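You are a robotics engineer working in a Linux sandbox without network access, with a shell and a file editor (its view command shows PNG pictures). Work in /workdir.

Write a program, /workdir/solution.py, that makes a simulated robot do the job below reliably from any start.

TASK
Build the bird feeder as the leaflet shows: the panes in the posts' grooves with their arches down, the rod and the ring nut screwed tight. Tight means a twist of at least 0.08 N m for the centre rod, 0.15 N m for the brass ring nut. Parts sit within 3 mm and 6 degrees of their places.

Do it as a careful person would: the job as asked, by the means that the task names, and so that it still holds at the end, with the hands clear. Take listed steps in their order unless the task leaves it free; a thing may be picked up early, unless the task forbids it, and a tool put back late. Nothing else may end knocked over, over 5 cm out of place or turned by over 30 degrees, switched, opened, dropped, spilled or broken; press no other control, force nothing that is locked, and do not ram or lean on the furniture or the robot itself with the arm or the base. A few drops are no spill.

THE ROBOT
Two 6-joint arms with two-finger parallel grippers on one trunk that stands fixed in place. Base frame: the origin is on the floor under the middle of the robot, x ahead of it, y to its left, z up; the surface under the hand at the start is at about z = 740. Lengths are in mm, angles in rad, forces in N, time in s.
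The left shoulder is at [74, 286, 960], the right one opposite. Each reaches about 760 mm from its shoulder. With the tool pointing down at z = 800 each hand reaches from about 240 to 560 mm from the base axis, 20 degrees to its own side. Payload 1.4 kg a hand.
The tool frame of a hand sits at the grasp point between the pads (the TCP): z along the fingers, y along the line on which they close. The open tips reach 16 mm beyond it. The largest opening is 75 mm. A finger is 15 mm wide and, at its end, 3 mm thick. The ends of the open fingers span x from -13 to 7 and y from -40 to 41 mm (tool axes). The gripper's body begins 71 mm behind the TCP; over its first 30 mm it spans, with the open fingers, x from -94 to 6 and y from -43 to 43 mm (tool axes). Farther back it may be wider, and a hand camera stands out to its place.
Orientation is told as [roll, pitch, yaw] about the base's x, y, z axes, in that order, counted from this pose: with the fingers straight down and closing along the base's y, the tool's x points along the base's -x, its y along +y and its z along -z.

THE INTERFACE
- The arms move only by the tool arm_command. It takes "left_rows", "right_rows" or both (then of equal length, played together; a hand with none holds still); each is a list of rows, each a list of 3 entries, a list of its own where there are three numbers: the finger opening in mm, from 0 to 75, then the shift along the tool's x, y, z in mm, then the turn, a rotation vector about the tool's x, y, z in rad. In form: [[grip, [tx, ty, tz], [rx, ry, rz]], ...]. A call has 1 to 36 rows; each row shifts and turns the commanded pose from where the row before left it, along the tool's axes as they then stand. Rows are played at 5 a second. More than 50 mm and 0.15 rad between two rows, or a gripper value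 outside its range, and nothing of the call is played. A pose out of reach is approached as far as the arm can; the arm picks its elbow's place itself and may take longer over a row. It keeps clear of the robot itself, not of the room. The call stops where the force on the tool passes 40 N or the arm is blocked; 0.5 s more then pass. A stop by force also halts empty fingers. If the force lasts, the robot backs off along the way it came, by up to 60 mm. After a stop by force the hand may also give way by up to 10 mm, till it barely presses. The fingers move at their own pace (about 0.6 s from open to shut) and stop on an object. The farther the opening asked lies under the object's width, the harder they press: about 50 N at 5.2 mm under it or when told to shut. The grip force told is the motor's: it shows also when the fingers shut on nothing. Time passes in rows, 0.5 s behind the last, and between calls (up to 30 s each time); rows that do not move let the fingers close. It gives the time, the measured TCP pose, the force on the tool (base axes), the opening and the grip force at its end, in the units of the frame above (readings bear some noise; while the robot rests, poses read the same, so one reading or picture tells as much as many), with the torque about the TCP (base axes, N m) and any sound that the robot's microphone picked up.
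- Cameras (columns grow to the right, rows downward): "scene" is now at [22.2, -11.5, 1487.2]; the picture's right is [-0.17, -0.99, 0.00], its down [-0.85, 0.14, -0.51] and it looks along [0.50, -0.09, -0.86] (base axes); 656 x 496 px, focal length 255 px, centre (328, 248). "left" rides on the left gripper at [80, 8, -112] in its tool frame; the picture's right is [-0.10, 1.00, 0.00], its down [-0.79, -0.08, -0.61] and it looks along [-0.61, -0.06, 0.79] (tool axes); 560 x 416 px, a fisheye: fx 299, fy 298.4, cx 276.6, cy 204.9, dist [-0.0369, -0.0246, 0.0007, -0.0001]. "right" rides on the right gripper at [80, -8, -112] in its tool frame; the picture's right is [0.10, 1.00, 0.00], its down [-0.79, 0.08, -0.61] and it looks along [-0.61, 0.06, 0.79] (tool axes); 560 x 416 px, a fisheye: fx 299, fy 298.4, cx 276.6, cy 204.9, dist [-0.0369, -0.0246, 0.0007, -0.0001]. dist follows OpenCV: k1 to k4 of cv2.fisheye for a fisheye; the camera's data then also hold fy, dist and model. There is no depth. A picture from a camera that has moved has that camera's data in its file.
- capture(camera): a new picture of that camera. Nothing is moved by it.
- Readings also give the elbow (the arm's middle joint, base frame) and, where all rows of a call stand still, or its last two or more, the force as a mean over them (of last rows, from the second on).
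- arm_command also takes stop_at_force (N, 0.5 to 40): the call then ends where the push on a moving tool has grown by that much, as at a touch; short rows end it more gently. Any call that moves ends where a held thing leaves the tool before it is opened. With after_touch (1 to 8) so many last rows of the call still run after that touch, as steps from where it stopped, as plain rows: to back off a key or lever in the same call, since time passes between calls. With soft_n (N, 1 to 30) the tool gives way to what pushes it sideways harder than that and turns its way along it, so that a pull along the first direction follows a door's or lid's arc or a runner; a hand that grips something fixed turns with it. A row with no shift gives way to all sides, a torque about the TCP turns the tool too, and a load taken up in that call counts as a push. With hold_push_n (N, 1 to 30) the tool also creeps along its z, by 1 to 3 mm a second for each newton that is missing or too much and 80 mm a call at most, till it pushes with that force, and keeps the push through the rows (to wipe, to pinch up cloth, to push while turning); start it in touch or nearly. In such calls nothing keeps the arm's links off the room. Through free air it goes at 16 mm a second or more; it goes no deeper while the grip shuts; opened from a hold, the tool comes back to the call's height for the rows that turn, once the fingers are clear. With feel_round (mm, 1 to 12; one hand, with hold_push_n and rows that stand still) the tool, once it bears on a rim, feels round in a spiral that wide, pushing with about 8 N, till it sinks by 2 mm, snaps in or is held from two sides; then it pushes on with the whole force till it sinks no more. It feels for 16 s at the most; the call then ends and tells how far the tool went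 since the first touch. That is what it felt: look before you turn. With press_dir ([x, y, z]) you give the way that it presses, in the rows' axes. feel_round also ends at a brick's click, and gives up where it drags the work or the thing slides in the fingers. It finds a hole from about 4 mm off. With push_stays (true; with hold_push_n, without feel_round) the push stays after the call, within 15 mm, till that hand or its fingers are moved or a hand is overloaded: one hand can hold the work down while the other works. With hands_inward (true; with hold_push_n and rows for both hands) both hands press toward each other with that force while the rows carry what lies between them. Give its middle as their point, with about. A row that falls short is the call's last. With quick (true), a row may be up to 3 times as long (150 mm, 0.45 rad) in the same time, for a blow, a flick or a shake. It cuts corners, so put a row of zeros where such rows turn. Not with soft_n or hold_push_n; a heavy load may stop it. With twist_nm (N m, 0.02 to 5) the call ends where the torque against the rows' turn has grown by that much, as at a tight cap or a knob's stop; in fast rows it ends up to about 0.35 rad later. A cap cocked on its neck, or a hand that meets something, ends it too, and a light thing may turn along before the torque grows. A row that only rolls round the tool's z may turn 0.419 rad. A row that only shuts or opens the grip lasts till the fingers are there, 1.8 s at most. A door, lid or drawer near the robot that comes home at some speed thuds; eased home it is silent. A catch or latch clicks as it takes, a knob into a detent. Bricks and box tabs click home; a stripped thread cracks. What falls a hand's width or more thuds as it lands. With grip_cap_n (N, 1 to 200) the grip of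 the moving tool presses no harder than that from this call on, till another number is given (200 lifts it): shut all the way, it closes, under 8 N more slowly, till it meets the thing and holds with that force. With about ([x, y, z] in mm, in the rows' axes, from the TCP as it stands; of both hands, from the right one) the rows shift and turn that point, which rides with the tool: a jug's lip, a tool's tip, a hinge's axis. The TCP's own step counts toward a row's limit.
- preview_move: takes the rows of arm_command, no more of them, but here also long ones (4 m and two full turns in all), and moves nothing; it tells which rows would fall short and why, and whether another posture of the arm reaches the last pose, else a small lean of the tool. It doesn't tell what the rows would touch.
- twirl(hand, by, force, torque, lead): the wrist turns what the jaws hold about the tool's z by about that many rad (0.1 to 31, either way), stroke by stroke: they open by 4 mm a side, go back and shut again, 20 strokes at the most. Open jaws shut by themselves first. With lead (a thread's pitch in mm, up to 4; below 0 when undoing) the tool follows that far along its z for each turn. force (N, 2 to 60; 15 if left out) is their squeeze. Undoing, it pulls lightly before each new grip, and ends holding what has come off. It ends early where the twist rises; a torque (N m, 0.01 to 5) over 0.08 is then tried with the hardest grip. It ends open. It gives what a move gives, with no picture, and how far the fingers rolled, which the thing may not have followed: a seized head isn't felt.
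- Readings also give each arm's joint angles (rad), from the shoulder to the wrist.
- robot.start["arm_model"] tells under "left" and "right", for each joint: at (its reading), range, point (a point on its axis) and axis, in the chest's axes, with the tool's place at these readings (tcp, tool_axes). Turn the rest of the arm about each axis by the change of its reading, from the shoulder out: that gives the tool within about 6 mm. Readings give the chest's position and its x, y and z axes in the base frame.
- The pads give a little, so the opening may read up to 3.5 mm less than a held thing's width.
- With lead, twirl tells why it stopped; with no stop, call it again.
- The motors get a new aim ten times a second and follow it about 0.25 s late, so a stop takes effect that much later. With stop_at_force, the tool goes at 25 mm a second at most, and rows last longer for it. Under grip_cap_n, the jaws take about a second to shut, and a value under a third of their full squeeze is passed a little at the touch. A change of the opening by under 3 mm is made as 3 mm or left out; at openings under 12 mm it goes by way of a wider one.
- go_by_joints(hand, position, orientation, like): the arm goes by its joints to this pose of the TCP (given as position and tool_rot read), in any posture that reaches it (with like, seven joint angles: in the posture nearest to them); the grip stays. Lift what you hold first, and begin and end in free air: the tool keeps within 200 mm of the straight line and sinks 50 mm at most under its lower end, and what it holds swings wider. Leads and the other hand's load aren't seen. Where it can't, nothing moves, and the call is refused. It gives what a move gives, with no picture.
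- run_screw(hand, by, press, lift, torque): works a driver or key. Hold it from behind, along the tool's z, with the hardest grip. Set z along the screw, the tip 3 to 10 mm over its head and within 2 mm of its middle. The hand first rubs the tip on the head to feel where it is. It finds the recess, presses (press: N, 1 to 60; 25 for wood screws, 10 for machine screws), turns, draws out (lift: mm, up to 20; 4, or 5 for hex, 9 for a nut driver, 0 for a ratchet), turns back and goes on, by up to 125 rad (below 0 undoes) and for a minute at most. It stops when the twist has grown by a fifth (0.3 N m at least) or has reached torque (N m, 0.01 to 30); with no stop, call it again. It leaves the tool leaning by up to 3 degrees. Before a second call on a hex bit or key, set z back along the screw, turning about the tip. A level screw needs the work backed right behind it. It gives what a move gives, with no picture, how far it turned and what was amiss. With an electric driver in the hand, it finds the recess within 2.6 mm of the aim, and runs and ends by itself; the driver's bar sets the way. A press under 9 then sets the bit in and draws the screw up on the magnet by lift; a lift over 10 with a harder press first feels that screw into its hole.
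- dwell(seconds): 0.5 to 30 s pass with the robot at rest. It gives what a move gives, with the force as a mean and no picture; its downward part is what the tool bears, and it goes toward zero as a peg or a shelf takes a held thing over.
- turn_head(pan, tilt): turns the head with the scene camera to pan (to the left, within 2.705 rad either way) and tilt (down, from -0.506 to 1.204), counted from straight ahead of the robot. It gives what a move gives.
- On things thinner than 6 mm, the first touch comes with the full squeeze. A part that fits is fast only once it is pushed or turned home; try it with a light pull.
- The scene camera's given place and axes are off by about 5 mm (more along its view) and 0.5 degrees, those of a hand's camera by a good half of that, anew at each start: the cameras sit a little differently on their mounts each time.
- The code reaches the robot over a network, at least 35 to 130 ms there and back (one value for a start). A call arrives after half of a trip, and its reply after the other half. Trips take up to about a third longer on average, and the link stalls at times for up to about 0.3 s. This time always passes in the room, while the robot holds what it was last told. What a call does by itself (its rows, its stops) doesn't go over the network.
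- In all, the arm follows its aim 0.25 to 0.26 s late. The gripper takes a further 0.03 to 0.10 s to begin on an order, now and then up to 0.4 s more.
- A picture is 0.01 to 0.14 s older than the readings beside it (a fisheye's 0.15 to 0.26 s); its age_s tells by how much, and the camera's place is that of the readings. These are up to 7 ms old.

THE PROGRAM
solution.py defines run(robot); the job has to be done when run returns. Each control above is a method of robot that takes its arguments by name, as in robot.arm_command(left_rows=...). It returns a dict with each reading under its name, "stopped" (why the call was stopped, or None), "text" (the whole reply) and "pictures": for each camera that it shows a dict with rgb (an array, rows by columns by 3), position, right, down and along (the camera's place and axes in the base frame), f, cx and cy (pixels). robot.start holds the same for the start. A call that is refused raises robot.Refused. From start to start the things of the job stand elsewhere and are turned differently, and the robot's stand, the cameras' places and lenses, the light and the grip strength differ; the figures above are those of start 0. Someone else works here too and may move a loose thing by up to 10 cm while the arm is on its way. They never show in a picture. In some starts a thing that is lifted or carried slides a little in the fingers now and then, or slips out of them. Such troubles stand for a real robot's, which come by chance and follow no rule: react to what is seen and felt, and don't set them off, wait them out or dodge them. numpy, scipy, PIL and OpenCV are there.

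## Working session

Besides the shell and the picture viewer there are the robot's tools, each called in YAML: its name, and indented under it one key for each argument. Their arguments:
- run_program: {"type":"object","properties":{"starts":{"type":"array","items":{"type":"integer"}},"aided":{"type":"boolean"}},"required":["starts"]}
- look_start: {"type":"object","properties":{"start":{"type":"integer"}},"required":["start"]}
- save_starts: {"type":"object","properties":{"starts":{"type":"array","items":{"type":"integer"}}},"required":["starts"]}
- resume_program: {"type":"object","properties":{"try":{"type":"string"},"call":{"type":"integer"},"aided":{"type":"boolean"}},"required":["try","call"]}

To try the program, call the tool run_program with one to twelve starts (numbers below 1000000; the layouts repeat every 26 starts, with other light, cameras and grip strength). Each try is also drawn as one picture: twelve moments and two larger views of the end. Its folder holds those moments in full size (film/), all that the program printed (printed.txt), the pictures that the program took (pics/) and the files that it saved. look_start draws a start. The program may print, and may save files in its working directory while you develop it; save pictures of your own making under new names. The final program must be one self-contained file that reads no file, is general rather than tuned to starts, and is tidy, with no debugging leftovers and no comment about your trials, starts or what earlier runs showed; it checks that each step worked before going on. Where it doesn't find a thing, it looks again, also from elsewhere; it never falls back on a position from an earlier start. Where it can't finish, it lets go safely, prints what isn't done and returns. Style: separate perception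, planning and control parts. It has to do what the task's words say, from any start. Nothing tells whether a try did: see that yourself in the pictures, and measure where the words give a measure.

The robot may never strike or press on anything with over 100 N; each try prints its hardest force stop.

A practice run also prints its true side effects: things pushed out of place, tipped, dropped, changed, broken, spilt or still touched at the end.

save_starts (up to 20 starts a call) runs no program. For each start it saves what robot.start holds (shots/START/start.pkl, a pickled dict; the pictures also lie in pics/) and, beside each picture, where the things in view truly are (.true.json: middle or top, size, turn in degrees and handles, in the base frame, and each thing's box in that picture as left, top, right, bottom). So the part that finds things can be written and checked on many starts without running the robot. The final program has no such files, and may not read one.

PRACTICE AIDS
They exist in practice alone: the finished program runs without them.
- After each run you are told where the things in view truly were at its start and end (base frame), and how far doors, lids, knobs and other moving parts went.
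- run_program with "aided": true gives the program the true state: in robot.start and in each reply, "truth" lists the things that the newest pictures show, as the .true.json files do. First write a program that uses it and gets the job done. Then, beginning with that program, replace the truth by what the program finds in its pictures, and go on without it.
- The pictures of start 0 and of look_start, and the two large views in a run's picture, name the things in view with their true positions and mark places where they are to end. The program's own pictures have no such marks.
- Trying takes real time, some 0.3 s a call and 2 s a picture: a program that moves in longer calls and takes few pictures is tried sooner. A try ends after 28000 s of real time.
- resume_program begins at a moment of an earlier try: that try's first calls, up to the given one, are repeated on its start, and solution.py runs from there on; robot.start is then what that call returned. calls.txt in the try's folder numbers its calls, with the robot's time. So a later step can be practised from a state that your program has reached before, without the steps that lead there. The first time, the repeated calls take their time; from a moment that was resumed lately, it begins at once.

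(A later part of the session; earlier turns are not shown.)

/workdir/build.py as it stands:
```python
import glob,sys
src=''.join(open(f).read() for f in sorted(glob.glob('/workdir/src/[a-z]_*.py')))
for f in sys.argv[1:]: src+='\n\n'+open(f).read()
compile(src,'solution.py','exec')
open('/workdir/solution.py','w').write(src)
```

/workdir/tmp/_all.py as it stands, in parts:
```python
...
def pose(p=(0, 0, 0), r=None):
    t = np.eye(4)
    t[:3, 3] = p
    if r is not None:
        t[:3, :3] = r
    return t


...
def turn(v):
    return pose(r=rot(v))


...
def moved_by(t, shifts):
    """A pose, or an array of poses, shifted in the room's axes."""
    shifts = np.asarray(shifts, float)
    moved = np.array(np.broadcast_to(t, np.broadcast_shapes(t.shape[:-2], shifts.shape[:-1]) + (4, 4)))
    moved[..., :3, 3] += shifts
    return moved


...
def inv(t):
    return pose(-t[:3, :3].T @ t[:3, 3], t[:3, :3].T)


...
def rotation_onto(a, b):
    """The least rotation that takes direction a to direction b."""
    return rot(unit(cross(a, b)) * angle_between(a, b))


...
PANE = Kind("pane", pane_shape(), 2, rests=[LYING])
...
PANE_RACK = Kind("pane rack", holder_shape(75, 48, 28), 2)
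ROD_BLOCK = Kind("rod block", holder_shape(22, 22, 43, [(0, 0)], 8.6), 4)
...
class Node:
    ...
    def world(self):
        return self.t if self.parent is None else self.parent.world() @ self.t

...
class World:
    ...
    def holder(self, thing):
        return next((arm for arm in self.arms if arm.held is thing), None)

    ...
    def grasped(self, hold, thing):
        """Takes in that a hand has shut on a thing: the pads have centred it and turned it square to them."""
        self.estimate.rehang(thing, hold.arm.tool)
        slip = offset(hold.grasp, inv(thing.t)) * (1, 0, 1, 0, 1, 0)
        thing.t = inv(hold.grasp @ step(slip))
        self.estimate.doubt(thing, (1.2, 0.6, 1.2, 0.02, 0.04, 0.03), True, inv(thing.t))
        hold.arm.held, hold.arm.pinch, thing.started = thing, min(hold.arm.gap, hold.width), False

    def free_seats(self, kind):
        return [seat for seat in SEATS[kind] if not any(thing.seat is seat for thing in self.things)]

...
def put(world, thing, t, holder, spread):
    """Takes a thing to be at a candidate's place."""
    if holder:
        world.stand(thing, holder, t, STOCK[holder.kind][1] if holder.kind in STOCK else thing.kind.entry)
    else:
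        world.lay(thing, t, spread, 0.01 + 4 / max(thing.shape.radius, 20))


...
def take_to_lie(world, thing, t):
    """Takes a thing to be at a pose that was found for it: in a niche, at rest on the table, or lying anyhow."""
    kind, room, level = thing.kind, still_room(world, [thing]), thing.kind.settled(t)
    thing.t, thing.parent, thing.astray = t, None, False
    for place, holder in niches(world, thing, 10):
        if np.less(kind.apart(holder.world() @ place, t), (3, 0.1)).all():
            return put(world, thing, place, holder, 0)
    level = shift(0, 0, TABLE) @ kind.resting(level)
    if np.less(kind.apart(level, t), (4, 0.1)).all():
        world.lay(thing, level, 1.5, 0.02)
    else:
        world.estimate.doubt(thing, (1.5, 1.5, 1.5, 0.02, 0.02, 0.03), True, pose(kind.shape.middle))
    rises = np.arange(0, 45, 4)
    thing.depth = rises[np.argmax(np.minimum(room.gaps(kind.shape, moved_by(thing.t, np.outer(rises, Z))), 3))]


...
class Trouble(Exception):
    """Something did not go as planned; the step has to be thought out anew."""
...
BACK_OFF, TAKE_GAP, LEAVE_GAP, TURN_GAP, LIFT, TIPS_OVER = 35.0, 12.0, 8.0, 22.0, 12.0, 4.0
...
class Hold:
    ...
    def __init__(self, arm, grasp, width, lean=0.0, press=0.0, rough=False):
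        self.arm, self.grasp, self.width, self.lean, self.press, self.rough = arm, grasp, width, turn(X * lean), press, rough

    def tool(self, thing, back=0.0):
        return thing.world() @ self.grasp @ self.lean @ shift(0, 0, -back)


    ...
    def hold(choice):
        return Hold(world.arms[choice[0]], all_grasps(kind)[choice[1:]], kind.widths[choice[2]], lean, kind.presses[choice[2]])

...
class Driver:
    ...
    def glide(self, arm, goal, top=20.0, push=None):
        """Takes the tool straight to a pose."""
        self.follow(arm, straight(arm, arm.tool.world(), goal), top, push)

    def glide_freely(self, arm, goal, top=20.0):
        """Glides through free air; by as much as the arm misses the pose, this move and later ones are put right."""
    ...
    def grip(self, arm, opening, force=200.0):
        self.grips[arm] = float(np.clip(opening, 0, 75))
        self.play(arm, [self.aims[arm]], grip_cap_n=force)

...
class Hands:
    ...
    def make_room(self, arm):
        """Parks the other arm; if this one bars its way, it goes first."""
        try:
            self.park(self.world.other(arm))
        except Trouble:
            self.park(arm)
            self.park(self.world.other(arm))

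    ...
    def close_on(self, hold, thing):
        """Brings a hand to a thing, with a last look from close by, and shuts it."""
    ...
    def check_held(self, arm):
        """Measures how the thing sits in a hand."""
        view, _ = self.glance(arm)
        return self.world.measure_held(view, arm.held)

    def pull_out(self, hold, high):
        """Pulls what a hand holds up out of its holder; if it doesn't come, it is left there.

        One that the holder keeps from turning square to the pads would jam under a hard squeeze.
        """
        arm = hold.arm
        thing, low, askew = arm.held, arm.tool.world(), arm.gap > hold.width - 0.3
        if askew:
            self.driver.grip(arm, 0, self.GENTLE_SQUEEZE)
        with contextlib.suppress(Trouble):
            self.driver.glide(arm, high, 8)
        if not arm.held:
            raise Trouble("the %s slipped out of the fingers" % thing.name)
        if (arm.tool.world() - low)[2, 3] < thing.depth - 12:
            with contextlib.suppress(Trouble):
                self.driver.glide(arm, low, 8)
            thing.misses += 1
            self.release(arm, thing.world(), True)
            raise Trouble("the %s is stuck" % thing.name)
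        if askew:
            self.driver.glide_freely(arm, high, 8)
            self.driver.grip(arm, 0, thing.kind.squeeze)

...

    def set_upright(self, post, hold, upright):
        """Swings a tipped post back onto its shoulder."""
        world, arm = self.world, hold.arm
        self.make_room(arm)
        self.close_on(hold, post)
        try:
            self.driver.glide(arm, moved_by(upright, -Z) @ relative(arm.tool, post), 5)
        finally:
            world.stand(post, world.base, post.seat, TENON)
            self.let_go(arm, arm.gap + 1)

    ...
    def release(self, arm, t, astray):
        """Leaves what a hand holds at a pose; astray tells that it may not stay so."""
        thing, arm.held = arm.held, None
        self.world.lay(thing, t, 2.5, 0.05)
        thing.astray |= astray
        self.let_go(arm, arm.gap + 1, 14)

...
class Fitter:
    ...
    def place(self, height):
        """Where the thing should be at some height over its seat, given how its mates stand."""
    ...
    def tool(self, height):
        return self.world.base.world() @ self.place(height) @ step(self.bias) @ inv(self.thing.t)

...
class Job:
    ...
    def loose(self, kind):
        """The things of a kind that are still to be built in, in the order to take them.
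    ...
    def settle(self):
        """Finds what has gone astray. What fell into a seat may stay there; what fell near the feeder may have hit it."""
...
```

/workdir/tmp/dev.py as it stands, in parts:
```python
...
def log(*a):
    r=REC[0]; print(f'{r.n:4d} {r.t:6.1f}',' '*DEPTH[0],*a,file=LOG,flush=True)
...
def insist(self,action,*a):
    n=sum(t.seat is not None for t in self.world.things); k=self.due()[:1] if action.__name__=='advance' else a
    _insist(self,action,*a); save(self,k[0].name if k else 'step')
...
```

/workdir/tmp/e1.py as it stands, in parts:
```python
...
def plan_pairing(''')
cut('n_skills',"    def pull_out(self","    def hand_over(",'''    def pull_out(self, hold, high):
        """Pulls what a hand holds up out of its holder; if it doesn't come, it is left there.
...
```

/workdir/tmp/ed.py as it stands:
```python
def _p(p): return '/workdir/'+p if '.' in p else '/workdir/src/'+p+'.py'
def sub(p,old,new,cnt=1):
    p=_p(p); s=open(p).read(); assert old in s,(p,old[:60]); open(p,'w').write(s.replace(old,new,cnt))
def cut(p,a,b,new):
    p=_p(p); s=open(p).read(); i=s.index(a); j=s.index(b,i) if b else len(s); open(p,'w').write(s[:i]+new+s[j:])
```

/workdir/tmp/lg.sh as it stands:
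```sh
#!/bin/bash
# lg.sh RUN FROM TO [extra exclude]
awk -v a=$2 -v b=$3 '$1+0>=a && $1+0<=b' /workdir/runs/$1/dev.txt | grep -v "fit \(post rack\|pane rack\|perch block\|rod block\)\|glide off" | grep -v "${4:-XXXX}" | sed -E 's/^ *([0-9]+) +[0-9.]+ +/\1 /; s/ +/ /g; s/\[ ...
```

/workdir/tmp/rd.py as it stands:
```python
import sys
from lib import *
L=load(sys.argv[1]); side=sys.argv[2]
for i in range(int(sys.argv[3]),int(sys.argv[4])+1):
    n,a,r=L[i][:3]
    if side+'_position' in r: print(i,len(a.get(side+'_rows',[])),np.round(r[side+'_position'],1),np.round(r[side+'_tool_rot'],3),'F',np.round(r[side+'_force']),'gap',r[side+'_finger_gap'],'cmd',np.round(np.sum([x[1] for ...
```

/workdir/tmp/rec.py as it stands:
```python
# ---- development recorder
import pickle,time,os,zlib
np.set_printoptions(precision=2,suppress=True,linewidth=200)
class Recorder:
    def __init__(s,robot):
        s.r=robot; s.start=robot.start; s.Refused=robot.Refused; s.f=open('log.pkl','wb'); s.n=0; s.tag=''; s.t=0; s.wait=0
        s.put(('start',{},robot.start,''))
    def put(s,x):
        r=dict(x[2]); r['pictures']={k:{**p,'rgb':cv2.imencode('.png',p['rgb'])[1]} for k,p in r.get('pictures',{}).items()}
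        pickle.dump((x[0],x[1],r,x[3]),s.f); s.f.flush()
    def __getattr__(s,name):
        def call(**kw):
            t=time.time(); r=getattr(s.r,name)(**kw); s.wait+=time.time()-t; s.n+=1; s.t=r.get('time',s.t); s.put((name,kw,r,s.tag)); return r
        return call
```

View /workdir/tmp/o.png

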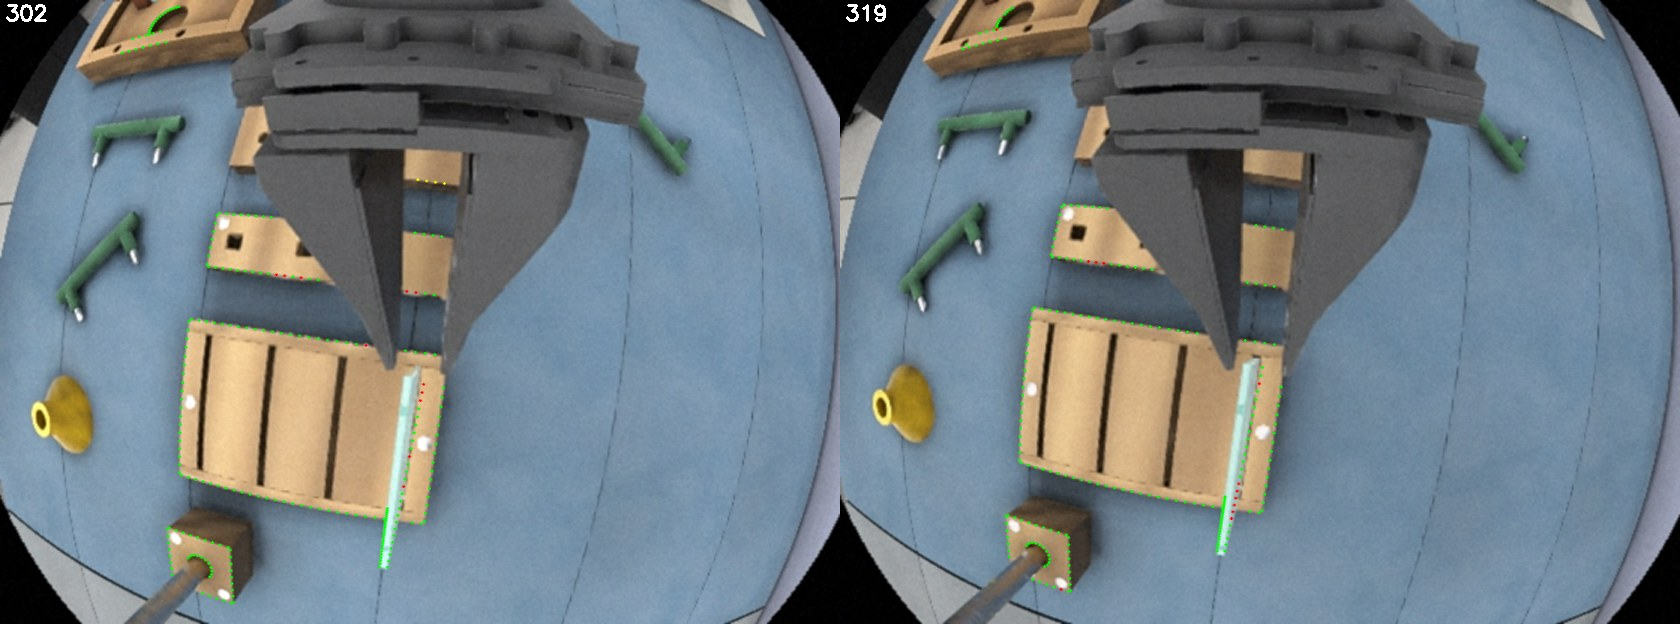

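```bash
cd /workdir/tmp; cp -r ../src src_035; cat > e50.py <<'EOF'
from ed import *
cut('n_skills','    def pull_out(self','    def set_upright','''    def pull_out(self, hold, foot, high):
        """Pulls what a hand holds up from where its foot stands, swaying it if need be; else it is left there.

        One that can't turn square to the pads there would jam, unless it is squeezed gently and held plumb.
        """
        driver, arm = self.driver, hold.arm
        thing, low, askew = arm.held, arm.tool.world(), bool(hold.lean or arm.gap > hold.width - 0.3)
        outward = low[:3, 1] * (1, 1, 0) * np.sign(low[:2, 1] @ (foot - arm.foot)[:2])
        plumb, risen = askew * np.clip((foot - low[:3, 3]) @ outward + 1, -6, 6), 0.0
        if askew:
            driver.grip(arm, 0, self.GENTLE_SQUEEZE)
        for sway, pull in ((plumb, 0), (plumb + 2.5, 4), (plumb - 2.5, 4)):
            with contextlib.suppress(Trouble):
                if sway:
                    driver.glide(arm, moved_by(low, sway * outward + risen * Z), 4)
                driver.glide(arm, moved_by(high, sway * outward), 8, pull * Z)
            if not arm.held:
                raise Trouble("the %s slipped out of the fingers" % thing.name)
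            risen = (arm.tool.world() - low)[2, 3]
            if risen > thing.depth + 1:
                return driver.grip(arm, 0, thing.kind.squeeze) if askew else None
        with contextlib.suppress(Trouble):
            driver.glide(arm, low, 8)
        thing.misses += 1
        self.release(arm, thing.world(), True)
        raise Trouble("the %s is stuck" % thing.name)

    def take(self, hold, thing):
        arm = hold.arm
        self.make_room(arm)
        self.close_on(hold, thing)
        foot, high = thing.world()[:3, 3], moved_by(arm.tool.world(), (thing.depth + LIFT) * Z)
        self.world.grasped(hold, thing)
        if thing.depth > 15:
            self.pull_out(hold, foot, high)
        self.driver.glide_freely(arm, high, 8)
        self.check_held(arm)

''')
sub('j_grasp','''arm, grasp, width, turn(X * lean), press, rough''','''arm, grasp, width, lean, press, rough''')
sub('j_grasp','''self.grasp @ self.lean @ shift''','''self.grasp @ turn(X * self.lean) @ shift''')
sub('h_lost','''            return put(world, thing, place, holder, 0)''','''            lean = rotation_onto(Z, (inv(holder.world()) @ t)[:3, 2] if holder.kind in (PANE_RACK, ROD_BLOCK) else Z)
            return put(world, thing, pose(place[:3, 3], lean @ place[:3, :3]), holder, 0)''')
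EOF
python3 e50.py; grep -n "\.lean" ../src/*.py; cat ../src/e_arm.py ../src/c_robot.py; cat resume.txt
```

```text
../src/j_grasp.py:19:        self.arm, self.grasp, self.width, self.lean, self.press, self.rough = arm, grasp, width, lean, press, rough
../src/j_grasp.py:22:        return thing.world() @ self.grasp @ turn(X * self.lean) @ shift(0, 0, -back)
../src/n_skills.py:185:        thing, low, askew = arm.held, arm.tool.world(), bool(hold.lean or arm.gap > hold.width - 0.3)


# ======================================================================================================================
# Perception: the arms, and the joint estimate of their errors and of the things' places
# ======================================================================================================================

class Arm:
    """An arm as a chain of nodes. Its readings follow the nominal chain, its true pose the calibrated one."""

    OFFSET, RISE, UPPER, FORE, WRIST, TOOL = 20.0, 41.0, 264.0, vec(-60, 0, 245), 74.0, vec(43.9, 0, 166.4)
    STIFFNESS = vec(80, 80, 80, 11, 10, 10)
    MOST_BEND = 2.7

    def __init__(self, name, start):
        model = start["arm_model"][name]
        self.name, self.side = name, 1 if name == "left" else -1
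        self.real = [i for i, (low, high) in enumerate(model["range"]) if high > low]
        self.low, self.high = np.array(model["range"])[self.real].T
        self.high[2] = self.MOST_BEND
        self.foot = np.add(model["point"][0], start["chest position"])
        self.axes = np.array([-self.side * Z, Y, Y, Y, -self.side * X, Y])
        flange = turn(X * self.side * PI / 2) @ pose(self.TOOL)
        self.nominal = [pose(self.foot), shift(self.OFFSET, 0, self.RISE), pose(Z * self.UPPER), pose(self.FORE),
                        pose(Z * self.WRIST), pose(), flange]
        limbs = {1: limb_shape(((0, 0, 0), (0, 0, self.UPPER + 20), 42)),
                 2: limb_shape(((-55, 0, -10), self.FORE, 36)),
                 3: limb_shape(((0, -36, 0), (0, 36, 0), 32), ((-92, 0, self.WRIST), (-30, 0, self.WRIST), 30),
                               ((-30, 0, 0), (-55, 0, 50), 26))}
        self.links, self.joints, parent = [], [], None
        for i in range(6):
            self.links.append(Node(self.nominal[i], parent))
            parent = Node(pose(), self.links[-1], limbs.get(i), "arm")
            self.joints.append(parent)
        self.tool = Node(flange, parent, gripper_shape(), "gripper")
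        self.fingers = [Node(pose(), self.tool, finger_shape(side), "finger") for side in (1, -1)]
        self.case = Node(pose(), self.tool, camera_shape(self.side), "camera")
        self.body = [self.joints[i] for i in limbs] + [self.tool, self.case] + self.fingers
        self.q, self.gap, self.held, self.pinch = np.zeros(6), 0.0, None, 0.0
        self.read(start)
        self.camera = Node(inv(self.reading) @ camera_pose(start["pictures"][name]), self.tool)

    def read(self, reply):
        """Takes in the readings; the joint angles come in coarse steps, and the tool's pose refines them."""
        q = np.array(reply[self.name + "_joint angles"])[self.real]
        t, jacobian = self.forward(q, nominal=True), self.jacobian(q)
        told = Rotation.from_euler("xyz", reply[self.name + "_tool_rot"]).as_matrix() @ TOOL_DOWN
        misfit = np.r_[reply[self.name + "_position"] - t[:3, 3], rotvec(told @ t[:3, :3].T)]
        weighted = jacobian.T * vec(1e-4, 1e-4, 1e-4, 1, 1, 1)
        self.q = q + np.linalg.solve(weighted @ jacobian + np.eye(6), weighted @ misfit)
        self.gap = float(reply[self.name + "_finger_gap"])
        self.reading = self.forward(self.q, nominal=True)
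        for joint, axis, angle in zip(self.joints, self.axes, self.q):
            joint.t = turn(axis * angle)
        for finger, side in zip(self.fingers, (1, -1)):
            finger.t = shift(0, side * self.gap / 2, 0)

    def frames(self, q, nominal=False):
        """The six joints' frames and the tool's, for any array of postures."""
        q = np.asarray(q, float)
        links = self.nominal if nominal else [node.t for node in self.links + [self.tool]]
        frames, t = [], np.eye(4)
        for i, axis in enumerate(self.axes):
            k = np.zeros((4, 4))
            k[:3, :3] = cross(axis, np.eye(3)).T
            angle = q[..., i, None, None]
            t = t @ links[i] @ (np.eye(4) + np.sin(angle) * k + (1 - np.cos(angle)) * (k @ k))
            frames.append(t)
        return frames + [t @ links[6]]

    def forward(self, q, nominal=False):
        return self.frames(q, nominal)[6]

    def jacobian(self, q):
        """How the TCP shifts and the tool turns, in the base's axes, for each joint."""
        frames = self.frames(q)
        axes = np.array([t[:3, :3] @ axis for t, axis in zip(frames, self.axes)])
        return np.vstack([cross(axes, frames[6][:3, 3] - np.array(frames)[:6, :3, 3]).T, axes.T])

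    def _solve(self, t):
        """The nominal chain's postures for an array of tool poses; out of reach, the elbow is straight."""
        wrist = t[..., :3, 3] - t[..., :3, :3] @ self.TOOL - self.foot
        yaw = np.arctan2(wrist[..., 1], wrist[..., 0])
        c, s = np.cos(yaw)[..., None], np.sin(yaw)[..., None]
        ahead, aside, up = c * t[..., 0, :3] + s * t[..., 1, :3], c * t[..., 1, :3] - s * t[..., 0, :3], t[..., 2, :3]
        swing = np.arccos(np.clip(-self.side * aside[..., 2], -1, 1))
        pitch = (np.arctan2(ahead[..., 2], up[..., 2]) + PI / 2) % (2 * PI) - PI / 2
        c, s = np.cos(pitch), np.sin(pitch)
        roll = np.arctan2(-(ahead[..., 0] * s + up[..., 0] * c) * np.cos(swing)
                          - self.side * aside[..., 0] * np.sin(swing), ahead[..., 0] * c - up[..., 0] * s)
        u = np.hypot(wrist[..., 0], wrist[..., 1]) - self.OFFSET - self.WRIST * s
        v = wrist[..., 2] - self.RISE - self.WRIST * c
        fore = norm(self.FORE)
        bend = np.arccos(np.clip((u * u + v * v - self.UPPER ** 2 - fore ** 2) / (2 * self.UPPER * fore), -1, 1))
        shoulder = np.arctan2(u, v) - np.arctan2(fore * np.sin(bend), self.UPPER + fore * np.cos(bend))
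        elbow = bend + math.atan2(-self.FORE[0], self.FORE[2])
        return np.stack([-self.side * yaw, shoulder, elbow, pitch - shoulder - elbow, swing, roll], -1)

    def inverse(self, t, rounds=4):
        """The postures that truly bring the tool to an array of poses, and how far each keeps from the limits."""
        t = np.asarray(t, float)
        aim = t
        for _ in range(rounds):
            q = self._solve(aim)
            error = inv_all(self.forward(q)) @ t
            aim = self.forward(q, nominal=True) @ error
        q = self._solve(aim)
        return q, self.room(q)

    def room(self, q):
        """How far postures keep from the joints' limits and from a straight elbow."""
        straight = math.atan2(-self.FORE[0], self.FORE[2]) + 0.15
        return np.minimum(np.minimum(q - self.low, self.high - q).min(-1), (q[..., 2] - straight) / 2)


class Estimate:
    """The covariance of the errors of all uncertain nodes: links, camera mounts and things."""

    def __init__(self):
        self.slots, self.covariance = {}, np.zeros((0, 0))

    def doubt(self, node, spread, afresh=False, axes=None):
        """Adds uncertainty to a node: a spread along and round its own axes, or those of a pose in its frame."""
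        if node not in self.slots:
            self.slots[node] = slice(len(self.covariance), len(self.covariance) + 6)
            self.covariance = np.pad(self.covariance, (0, 6))
        slot = self.slots[node]
        if afresh:
            self.covariance[slot] = self.covariance[:, slot] = 0
        root = (np.eye(6) if axes is None else adjoint(axes)) * spread
        self.covariance[slot, slot] += root @ root.T

    def fade(self, node, mean, keep, spread):
        """Lets a node's error, which is drawn anew from place to place, relax toward its mean."""
        slot = self.slots[node]
        node.t = between(mean, node.t, keep)
        self.covariance[slot] *= keep
        self.covariance[:, slot] *= keep
        self.doubt(node, np.multiply(spread, math.sqrt(1 - keep ** 2)))

    def _columns(self, node, reference):
        """How the errors move a node, in its own axes, as seen from a reference (None for the room)."""
        back, columns = inv(node.world()), np.zeros((6, len(self.covariance)))
        for sign, link in ((1, node), (-1, reference)):
            while link is not None:
                if link in self.slots:
                    columns[:, self.slots[link]] += sign * adjoint(back @ link.world())
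                link = link.parent
        return columns

    def spread(self, node, reference=None):
        columns = self._columns(node, reference)
        return columns @ self.covariance @ columns.T

    def learn(self, node, reference, before, change, after):
        """Takes in that a node's pose, seen from a reference, went from a covariance to another by some change."""
        goal = relative(node, reference) @ step(change)
        columns = self._columns(node, reference)
        gain = self.covariance @ columns.T @ np.linalg.inv(before)
        errors = gain @ change
        goal = goal @ step(columns @ errors - change)
        for _ in range(2):
            for each, slot in self.slots.items():
                each.t = each.t @ step(errors[slot])
            errors = gain @ offset(relative(node, reference), goal)
        self.covariance -= gain @ (before - after) @ gain.T
        self.covariance = (self.covariance + self.covariance.T) / 2

    def tell(self, node, reference, t, spread):
        """Takes in that a node has pose t in a reference's frame, with a spread along and round its own axes."""
        before = self.spread(node, reference) + 1e-9 * np.eye(6)
        gain = before @ np.linalg.inv(before + np.diag(np.square(spread)))
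        self.learn(node, reference, before, gain @ offset(relative(node, reference), t), before - gain @ before)

    def rehang(self, node, parent):
        """Hangs a node on another parent, where it is now."""
        slot, columns = self.slots[node], self._columns(node, parent)
        rows = columns @ self.covariance
        self.covariance[slot], self.covariance[:, slot] = rows, rows.T
        self.covariance[slot, slot] = rows @ columns.T
        node.t, node.parent = relative(node, parent), parent


FINGERTIP = ((-4.5, 0, 16), (7, 0, 16))


def finger_shape(side):
    """A finger, with its pad in the plane y = 0."""
    s = Shape("dark")
    sections = [(16, -4.5, 2.5), (-14.5, -29, 6.7), (-51.6, -58, 22.2), (-62, -90, 22.5)]
    for grain, pair in zip((4, 8, 12), zip(sections, sections[1:])):
        s.grain = grain
        s.solid([(x, side * y, z) for z, back, thick in pair for x in (back, 7) for y in (0, thick)])
    outer = [(7, side * 1.6, 14), (7, side * 6.7, -14.5), (7, side * 22.2, -51.6)]
    inner = [(-4.5, 0, 16), (-26.4, side * 0.4, -10), (-40, side * 0.7, -30)]
    for a, b in zip(outer, outer[1:]):
        s.line(a, b, X, side * Y + 0.2 * Z, SKIN, 3)
    for a, b in zip(inner, inner[1:]):
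        s.line(a, b, -side * Y, Z - X, SKIN, 3)
    return s.done()


def gripper_shape():
    s = Shape("dark", 11)
    s.box((-94, -43, -98), (7, 43, -62))
    s.grain = 18
    s.cone(shift(-44, 0, 0), -200, 30, -98, 30, None)
    return s.done()


def camera_shape(side):
    """A hand camera's case and bracket, in the tool's frame."""
    s = Shape("dark", 10)
    case = pose((82, side * 8, -114.5), rot(Y * -0.66))
    s.solid(carry(case, list(itertools.product((-12, 12), (-12, 12), (-22, 0)))))
    s.solid([(x, y + dy, z + dz) for x, y, z in ((-16, 0, -124), (85, side * 8, -124))
             for dy in (-6, 6) for dz in (-6, 6)])
    return s.done()


def limb_shape(*rods):
    """A link of an arm, made of round rods, each given by its two ends and its radius."""
    s = Shape("dark", 26)
    for a, b, radius in rods:
        s.cone(pose(a, rotation_onto(Z, vec(*b) - a)), 0, radius, norm(vec(*b) - a), radius, None)
    return s.done()


def plate_shape():
    """The plate that the arms stand on, with their feet."""
    s = Shape("dark")
    s.box((-200, -440, 787), (172, 440, 860))
    for side in (-1, 1):
        s.cone(shift(60, side * 300, 0), 857, 50, 900, 50, None)
    return s.done()
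032_start42 898
032_start40 599
032_start43 588
```

```bash
cd /workdir; cat > tmp/x14.py <<'EOF'
# resumed: only take the next pane out of the rack
def print(*a,**k):
    import builtins
    if 'file' in k: return builtins.print(*a,**k)
    s=' '.join(map(str,a)); log('SAY',s); builtins.print(REC[0].n,s[:70])
def script(job,resumed):
    W=job.world; H=job.hands
    def pane():
        job.settle(); things=job.loose(PANE); job.take(things[0],W.free_seats(PANE))
    job.insist(pane)
    job.clear_hands=lambda:None
EOF
printf '035_start64 334\n035_start35 279\n' > tmp/resume.txt; python3 build.py tmp/rec.py tmp/dev.py tmp/x14.py; sed -n 330,338p runs/035_start64/calls.txt | cut -c1-150
```

```text
330 620.8 s arm_command
331 621.9 s arm_command
332 623.3 s arm_command
333 623.4 s capture
334 623.8 s capture
335 629.3 s arm_command
336 633.6 s arm_command
337 639.8 s arm_command
338 640.0 s capture
```

resume_program:
  try: "035_start64"
  call: 334

```text
start 64: the program ran to its end; ended at 654 s after 15 calls; force stops 0; side effects: feeder pane is still touched; picture: runs/036_start64/film.png
truly, at the start (base frame, mm): feeder base middle [540.0, 94.0, 759.0], turned -90.0 degrees; seed cone middle [306.0, -241.0, 759.0], turned 171.0 degrees; grooved post middle [466.0, -216.0, 806.0], turned 90.0 degrees; feeder pane middle [464.0, -314.0, 793.0], turned -90.0 degrees; green perch middle [369.0, -128.0, 745.0], turned -101.0 degrees; grooved post middle [512.0, -216.0, 806.0], turned 90.0 degrees; feeder pane middle [504.0, -314.0, 793.0], turned -90.0 degrees; green perch middle [663.0, 96.0, 745.0], turned 85.0 degrees; grooved post middle [558.0, -216.0, 806.0], turned 90.0 degrees; feeder pane middle [544.0, -314.0, 793.0], turned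 -90.0 degrees; green perch middle [556.0, -112.0, 764.0], turned -90.0 degrees; grooved post middle [604.0, -216.0, 806.0], turned 90.0 degrees; feeder pane middle [584.0, -314.0, 793.0], turned -90.0 degrees; green perch middle [751.0, -92.0, 745.0], turned 122.0 degrees; top frame middle [544.0, 310.0, 746.0], turned -93.0 degrees; blue water cup middle [728.0, 76.0, 757.0], turned 73.0 degrees
truly, at the end (base frame, mm): feeder base middle [333.0, -2.0, 759.0], turned -90.0 degrees; seed cone middle [306.0, -241.0, 759.0], turned 171.0 degrees; grooved post middle [288.0, 43.0, 815.0], turned -91.0 degrees; feeder pane middle [379.0, -1.0, 814.0], turned 91.0 degrees; green perch middle [398.0, -272.0, 745.0], turned 89.0 degrees; grooved post middle [288.0, -47.0, 815.0], turned -1.0 degrees; feeder pane middle [333.0, 43.0, 814.0], turned 0.0 degrees; green perch middle [663.0, 96.0, 745.0], turned 85.0 degrees; grooved post middle [378.0, 43.0, 815.0], turned -179.0 degrees; feeder pane middle [334.0, -46.0, 814.0], turned 0.0 degrees; green perch middle [556.0, -112.0, 764.0], turned -90.0 degrees; grooved post middle [378.0, -47.0, 815.0], turned 90.0 degrees; feeder pane middle [587.0, -313.0, 828.0], turned -93.0 degrees; green perch middle [751.0, -92.0, 745.0], turned 122.0 degrees; top frame middle [544.0, 310.0, 746.0], turned -93.0 degrees; blue water cup middle [728.0, 76.0, 757.0], turned 73.0 degrees
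349 calls 349 sim 653 wait 58 cpu 2
```

resume_program:
  try: "035_start35"
  call: 279

```text
start 35: the program ran to its end; ended at 545 s after 14 calls; force stops 0; side effects: feeder pane is still touched; picture: runs/037_start35/film.png
truly, at the start (base frame, mm): feeder base middle [407.0, 35.0, 759.0], turned 90.0 degrees; seed cone middle [319.0, -409.0, 759.0], turned -35.0 degrees; grooved post middle [466.0, -266.0, 806.0], turned 90.0 degrees; feeder pane middle [464.0, -364.0, 793.0], turned -90.0 degrees; green perch middle [344.0, -193.0, 745.0], turned -179.0 degrees; grooved post middle [512.0, -266.0, 806.0], turned 90.0 degrees; feeder pane middle [504.0, -364.0, 793.0], turned -90.0 degrees; green perch middle [348.0, -295.0, 745.0], turned -137.0 degrees; grooved post middle [558.0, -266.0, 806.0], turned 90.0 degrees; feeder pane middle [544.0, -364.0, 793.0], turned -90.0 degrees; green perch middle [619.0, 34.0, 745.0], turned -93.0 degrees; grooved post middle [604.0, -266.0, 806.0], turned 90.0 degrees; feeder pane middle [584.0, -364.0, 793.0], turned -90.0 degrees; green perch middle [732.0, -122.0, 745.0], turned -43.0 degrees; top frame middle [495.0, 256.0, 746.0], turned -90.0 degrees; blue water cup middle [303.0, 197.0, 757.0], turned -11.0 degrees
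truly, at the end (base frame, mm): feeder base middle [342.0, 0.0, 759.0], turned 91.0 degrees; seed cone middle [319.0, -409.0, 759.0], turned -35.0 degrees; grooved post middle [388.0, -44.0, 815.0], turned 90.0 degrees; feeder pane middle [297.0, -1.0, 814.0], turned 91.0 degrees; green perch middle [344.0, -193.0, 745.0], turned -179.0 degrees; grooved post middle [298.0, -46.0, 815.0], turned 1.0 degrees; feeder pane middle [344.0, -44.0, 814.0], turned 1.0 degrees; green perch middle [348.0, -295.0, 745.0], turned -137.0 degrees; grooved post middle [297.0, 45.0, 815.0], turned -89.0 degrees; feeder pane middle [342.0, 46.0, 814.0], turned 1.0 degrees; green perch middle [619.0, 34.0, 745.0], turned -93.0 degrees; grooved post middle [387.0, 46.0, 815.0], turned -179.0 degrees; feeder pane middle [582.0, -367.0, 823.0], turned -88.0 degrees; green perch middle [732.0, -122.0, 745.0], turned -43.0 degrees; top frame middle [495.0, 256.0, 746.0], turned -90.0 degrees; blue water cup middle [303.0, 197.0, 757.0], turned -11.0 degrees
293 calls 293 sim 545 wait 64 cpu 4
```

```bash
cd /workdir/tmp; export OMP_NUM_THREADS=1; ./lg.sh 036_start64 0 999 "fit base"; python3 rd.py 036_start64 right 5 15; ./lg.sh 037_start35 0 999 "fit base"; python3 rd.py 037_start35 right 5 14
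```

```text
334 take right[-8 0 101]z[0.43 0 -0.9 ] pane
335 close_on right[-8 0 101]z[0.43 0 -0.9 ] pane
335 READY parks right
338 fit pane R n74 sh0.89/0.80 su2 d[0.3 0.1 0.3][-23 13 -2]
341 grip (0,200.00) right tcp[582.5 -321.5 844.2] gap3.6 F 54.0 M 0.04 0.49 spring -0.21
341 pull_out right[-8 0 101]z[0.43 0 -0.9 ] [587.98 -315.28 743.86] [582.5 -321.5 880.2]
342 grip (0,12.00) right tcp[582.6 -321.5 844.2] gap3.7 F 11.2 M 0.49 0.21 spring 0.02
347 grip (0,200.00) right tcp[597.4 -320.8 894.1] gap2.0 F 54.6 M -0.03 -0.01 spring -0.06
349 fit pane R n81 sh0.87/0.78 su1 d[3 -0.2 0.4][-3 -26 0]
349 fit pane R n81 sh0.87/0.78 su1 d[3 -0.2 0.4][-3 -26 0]
349 CHECKPOINT step
349 SAY calls 349 sim 653 wait 58 cpu 2
5 3 [ 583.6 -326.   863.9] [-0.175 -0.45   1.629] F [ 2.  0. -1.] gap 15.0 cmd [-4.7  0.7 13.1] 
6 4 [ 584.4 -318.6  845.1] [-0.175 -0.445  1.619] F [ 0. -1.  0.] gap 15.0 cmd [ 2.9  2.8 24.5] 
7 1 [ 582.  -318.3  844.5] [-0.169 -0.443  1.637] F [ 0. -1.  1.] gap 3.6 cmd [0. 0. 0.] 
8 1 [ 582.1 -318.3  844.5] [-0.169 -0.441  1.635] F [-0. -2.  1.] gap 3.7 cmd [0. 0. 0.] 
9 3 [ 582.5 -318.3  844.5] [-0.155 -0.443  1.636] F [-3. -1. -1.] gap 3.6 cmd [ 0.2 -2.9  0.2] 
10 6 [ 580.7 -318.5  868.7] [-0.125 -0.441  1.625] F [-1.  1. -0.] gap 2.9 cmd [-15.6  -5.2 -32.1] 
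11 5 [ 581.  -319.3  867.6] [-0.127 -0.442  1.613] F [-0. -0.  1.] gap 2.9 cmd [ 8.5 -0.7  9.5] 
12 4 [ 595.3 -318.9  891.1] [-0.21  -0.44   1.651] F [ 1. -0. -1.] gap 2.7 cmd [-15.1 -12.5 -24.3] 
13 1 [ 597.  -317.9  894.3] [-0.22  -0.445  1.66 ] F [ 5. -0.  0.] gap 2.0 cmd [0. 0. 0.] 
14 4 [ 581.9 -319.3  880. ] [-0.171 -0.443  1.637] F [ 2. -0.  0.] gap 2.0 cmd [ 7.4 18.   8.9] 
279 take right[34 0 50]z[-0.7 0 -0.72] pane
280 close_on right[34 0 50]z[-0.7 0 -0.72] pane
280 READY parks right
283 fit pane R n85 sh0.81/0.72 su3 d[-0.3 0.9 0 ][-20 -11 0]
287 grip (0,200.00) right tcp[575.4 -332.4 793.4] gap2.9 F 51.9 M -0.04 -0.85 spring 0.12
287 pull_out right[34 0 50]z[-0.7 0 -0.72] [577.36 -363.75 743.7 ] [575.4 -332.4 829.4]
288 grip (0,12.00) right tcp[575.3 -332.1 793.4] gap3.2 F 11.7 M -0.85 -0.2 spring 0.01
291 grip (0,200.00) right tcp[575.9 -332.2 828.6] gap2.0 F 52.7 M -0.07 -0.07 spring -0.01
293 fit pane R n69 sh0.89/0.80 su0 d[1.1 -0.1 -0.5][1 -18 2]
293 fit pane R n69 sh0.89/0.80 su0 d[1.1 -0.1 -0.5][1 -18 2]
293 CHECKPOINT step
293 SAY calls 293 sim 545 wait 64 cpu 4
5 3 [ 587.2 -315.3  819.8] [-0.183  0.73   1.506] F [5. 1. 0.] gap 15.1 cmd [11.1 -4.6  7.3] 
6 3 [ 580.1 -314.6  809.1] [-0.15   0.736  1.53 ] F [ 4.  2. -1.] gap 15.1 cmd [-7.  6.  3.] 
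7 4 [ 581.9 -332.4  794.6] [-0.146  0.74   1.531] F [0. 0. 1.] gap 15.1 cmd [ 1.6  2.8 27.1] 
8 1 [ 580.7 -333.1  793.9] [-0.159  0.737  1.51 ] F [2. 2. 1.] gap 2.9 cmd [0. 0. 0.] 
9 1 [ 580.5 -332.8  793.9] [-0.159  0.738  1.51 ] F [-1.  0.  0.] gap 3.2 cmd [0. 0. 0.] 
10 2 [ 580.9 -333.5  794.1] [-0.159  0.734  1.506] F [2. 2. 0.] gap 3.2 cmd [ 1.4 -0.2  1.2] 
11 6 [ 577.9 -333.3  821.6] [-0.139  0.719  1.513] F [ 2.  0. -1.] gap 2.9 cmd [ 25.3  -6.6 -32.1] 
12 1 [ 581.  -332.9  829. ] [-0.155  0.719  1.504] F [ 3.  1. -1.] gap 2.0 cmd [0. 0. 0.] 
13 2 [ 578.9 -333.4  826.7] [-0.148  0.721  1.508] F [ 1.  1. -0.] gap 2.0 cmd [-0.7  2.1  0.8] 
```

```bash
cd /workdir/tmp; export OMP_NUM_THREADS=1; python3 - <<'EOF'
from ed import *
sub('n_skills','((plumb, 0), (plumb + 2.5, 4), (plumb - 2.5, 4))','((plumb, 0), (plumb + 2.5, 2), (plumb - 2.5, 4))')
EOF
grep -n "TROUBLE" ../runs/035_start66/dev.txt ../runs/035_start40/dev.txt ../runs/035_start44/dev.txt | cut -c1-220; ./lg.sh 035_start66 155 170 "fit "; ./lg.sh 035_start66 210 242 "fit "
```

```text
../runs/035_start66/dev.txt:314: 167  319.3     TROUBLE out of the right arm's reach
../runs/035_start66/dev.txt:315: 167  319.3    TROUBLE out of the right arm's reach
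../runs/035_start66/dev.txt:404: 219  434.3     TROUBLE out of the right arm's reach
../runs/035_start66/dev.txt:481: 238  485.5     TROUBLE out of the right arm's reach
../runs/035_start40/dev.txt:174:  97  186.1     TROUBLE out of the right arm's reach
160 grip (0,200.00) right tcp[548.9 -217.5 816.8] gap15.4 F 53.4 M -0.02 -0.02 spring 0.02
162 approach
164 fit+ base R n173 sh0.21/0.17 su8 d[6.7 -7.3 1.2][0 -1 10]
164 fit+ base R n177 sh0.23/0.21 su6 d[12.2 -9.5 3.6][-38 -58 34]
167 fit+ post L n53 sh0.78/0.75 su2 d[0 7.8 -6.4][19 1 7]
167 -> None h 8.4 err[-1.19 8.28][17 -3 6] bias[0 0 0]
167 descend 27.50
167 -> None h 8.4 err[-1.19 8.28][17 -3 6] bias[0 0 0]
167 align 12.50 [0 0]
167 TROUBLE out of the right arm's reach
167 TROUBLE out of the right arm's reach
167 SAY Trying again: out of the right arm's reach
167 advance
167 install (post)
167 bring post ([45 -45 25])
167 hand_over right [0.43 0.45 2.01 -0.59 0.69 -1.42] left[0 -0 13]z[0 0.78 0.62]
169 close_on left[0 -0 13]z[0 0.78 0.62] post
211 fit+ base R n160 sh0.87/0.84 su4 d[5.1 -1.5 1.2][1 -1 2]
211 fit+ post R n84 sh0.74/0.68 su1 d[0.3 0.7 -1.4][65 -1 10]
213 fit+ base L n283 sh0.91/0.86 su4 d[-5.6 2.1 -1.2][2 -1 -4]
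213 fit+ post L n28 sh0.50/0.51 su2 d[0.1 5 5.3][-69 2 6]
213 -> None h 22.4 err[1.52 6.44][62 2 8] bias[0 0 0]
213 descend 27.50
213 -> None h 22.4 err[1.52 6.44][62 2 8] bias[0 0 0]
213 align 12.50 [0 0]
219 fit+ post L n46 sh0.67/0.63 su5 d[-0.5 -4.5 0.2][-65 6 -47]
219 TROUBLE out of the right arm's reach
220 SAY Trying again: out of the right arm's reach
220 advance
220 review
220 inspect (post,post,post)
234 INSPECT -> ()
234 install (post)
234 bring post ([45 -45 25])
234 approach
236 fit+ base R n156 sh0.85/0.83 su20 d[6.8 -3.4 2.7][-2 -6 2]
238 fit+ base L n231 sh0.89/0.86 su4 d[-5.1 2.2 -1.2][-2 1 1]
238 -> None h 25.9 err[-2.36 4.13][-12 -6 22] bias[0 0 0]
238 descend 27.50
238 -> None h 25.9 err[-2.36 4.13][-12 -6 22] bias[0 0 0]
238 align 12.50 [0 0]
238 TROUBLE out of the right arm's reach
239 SAY Trying again: out of the right arm's reach
239 advance
239 put_down right [292.5 -135.5 747.9]
```

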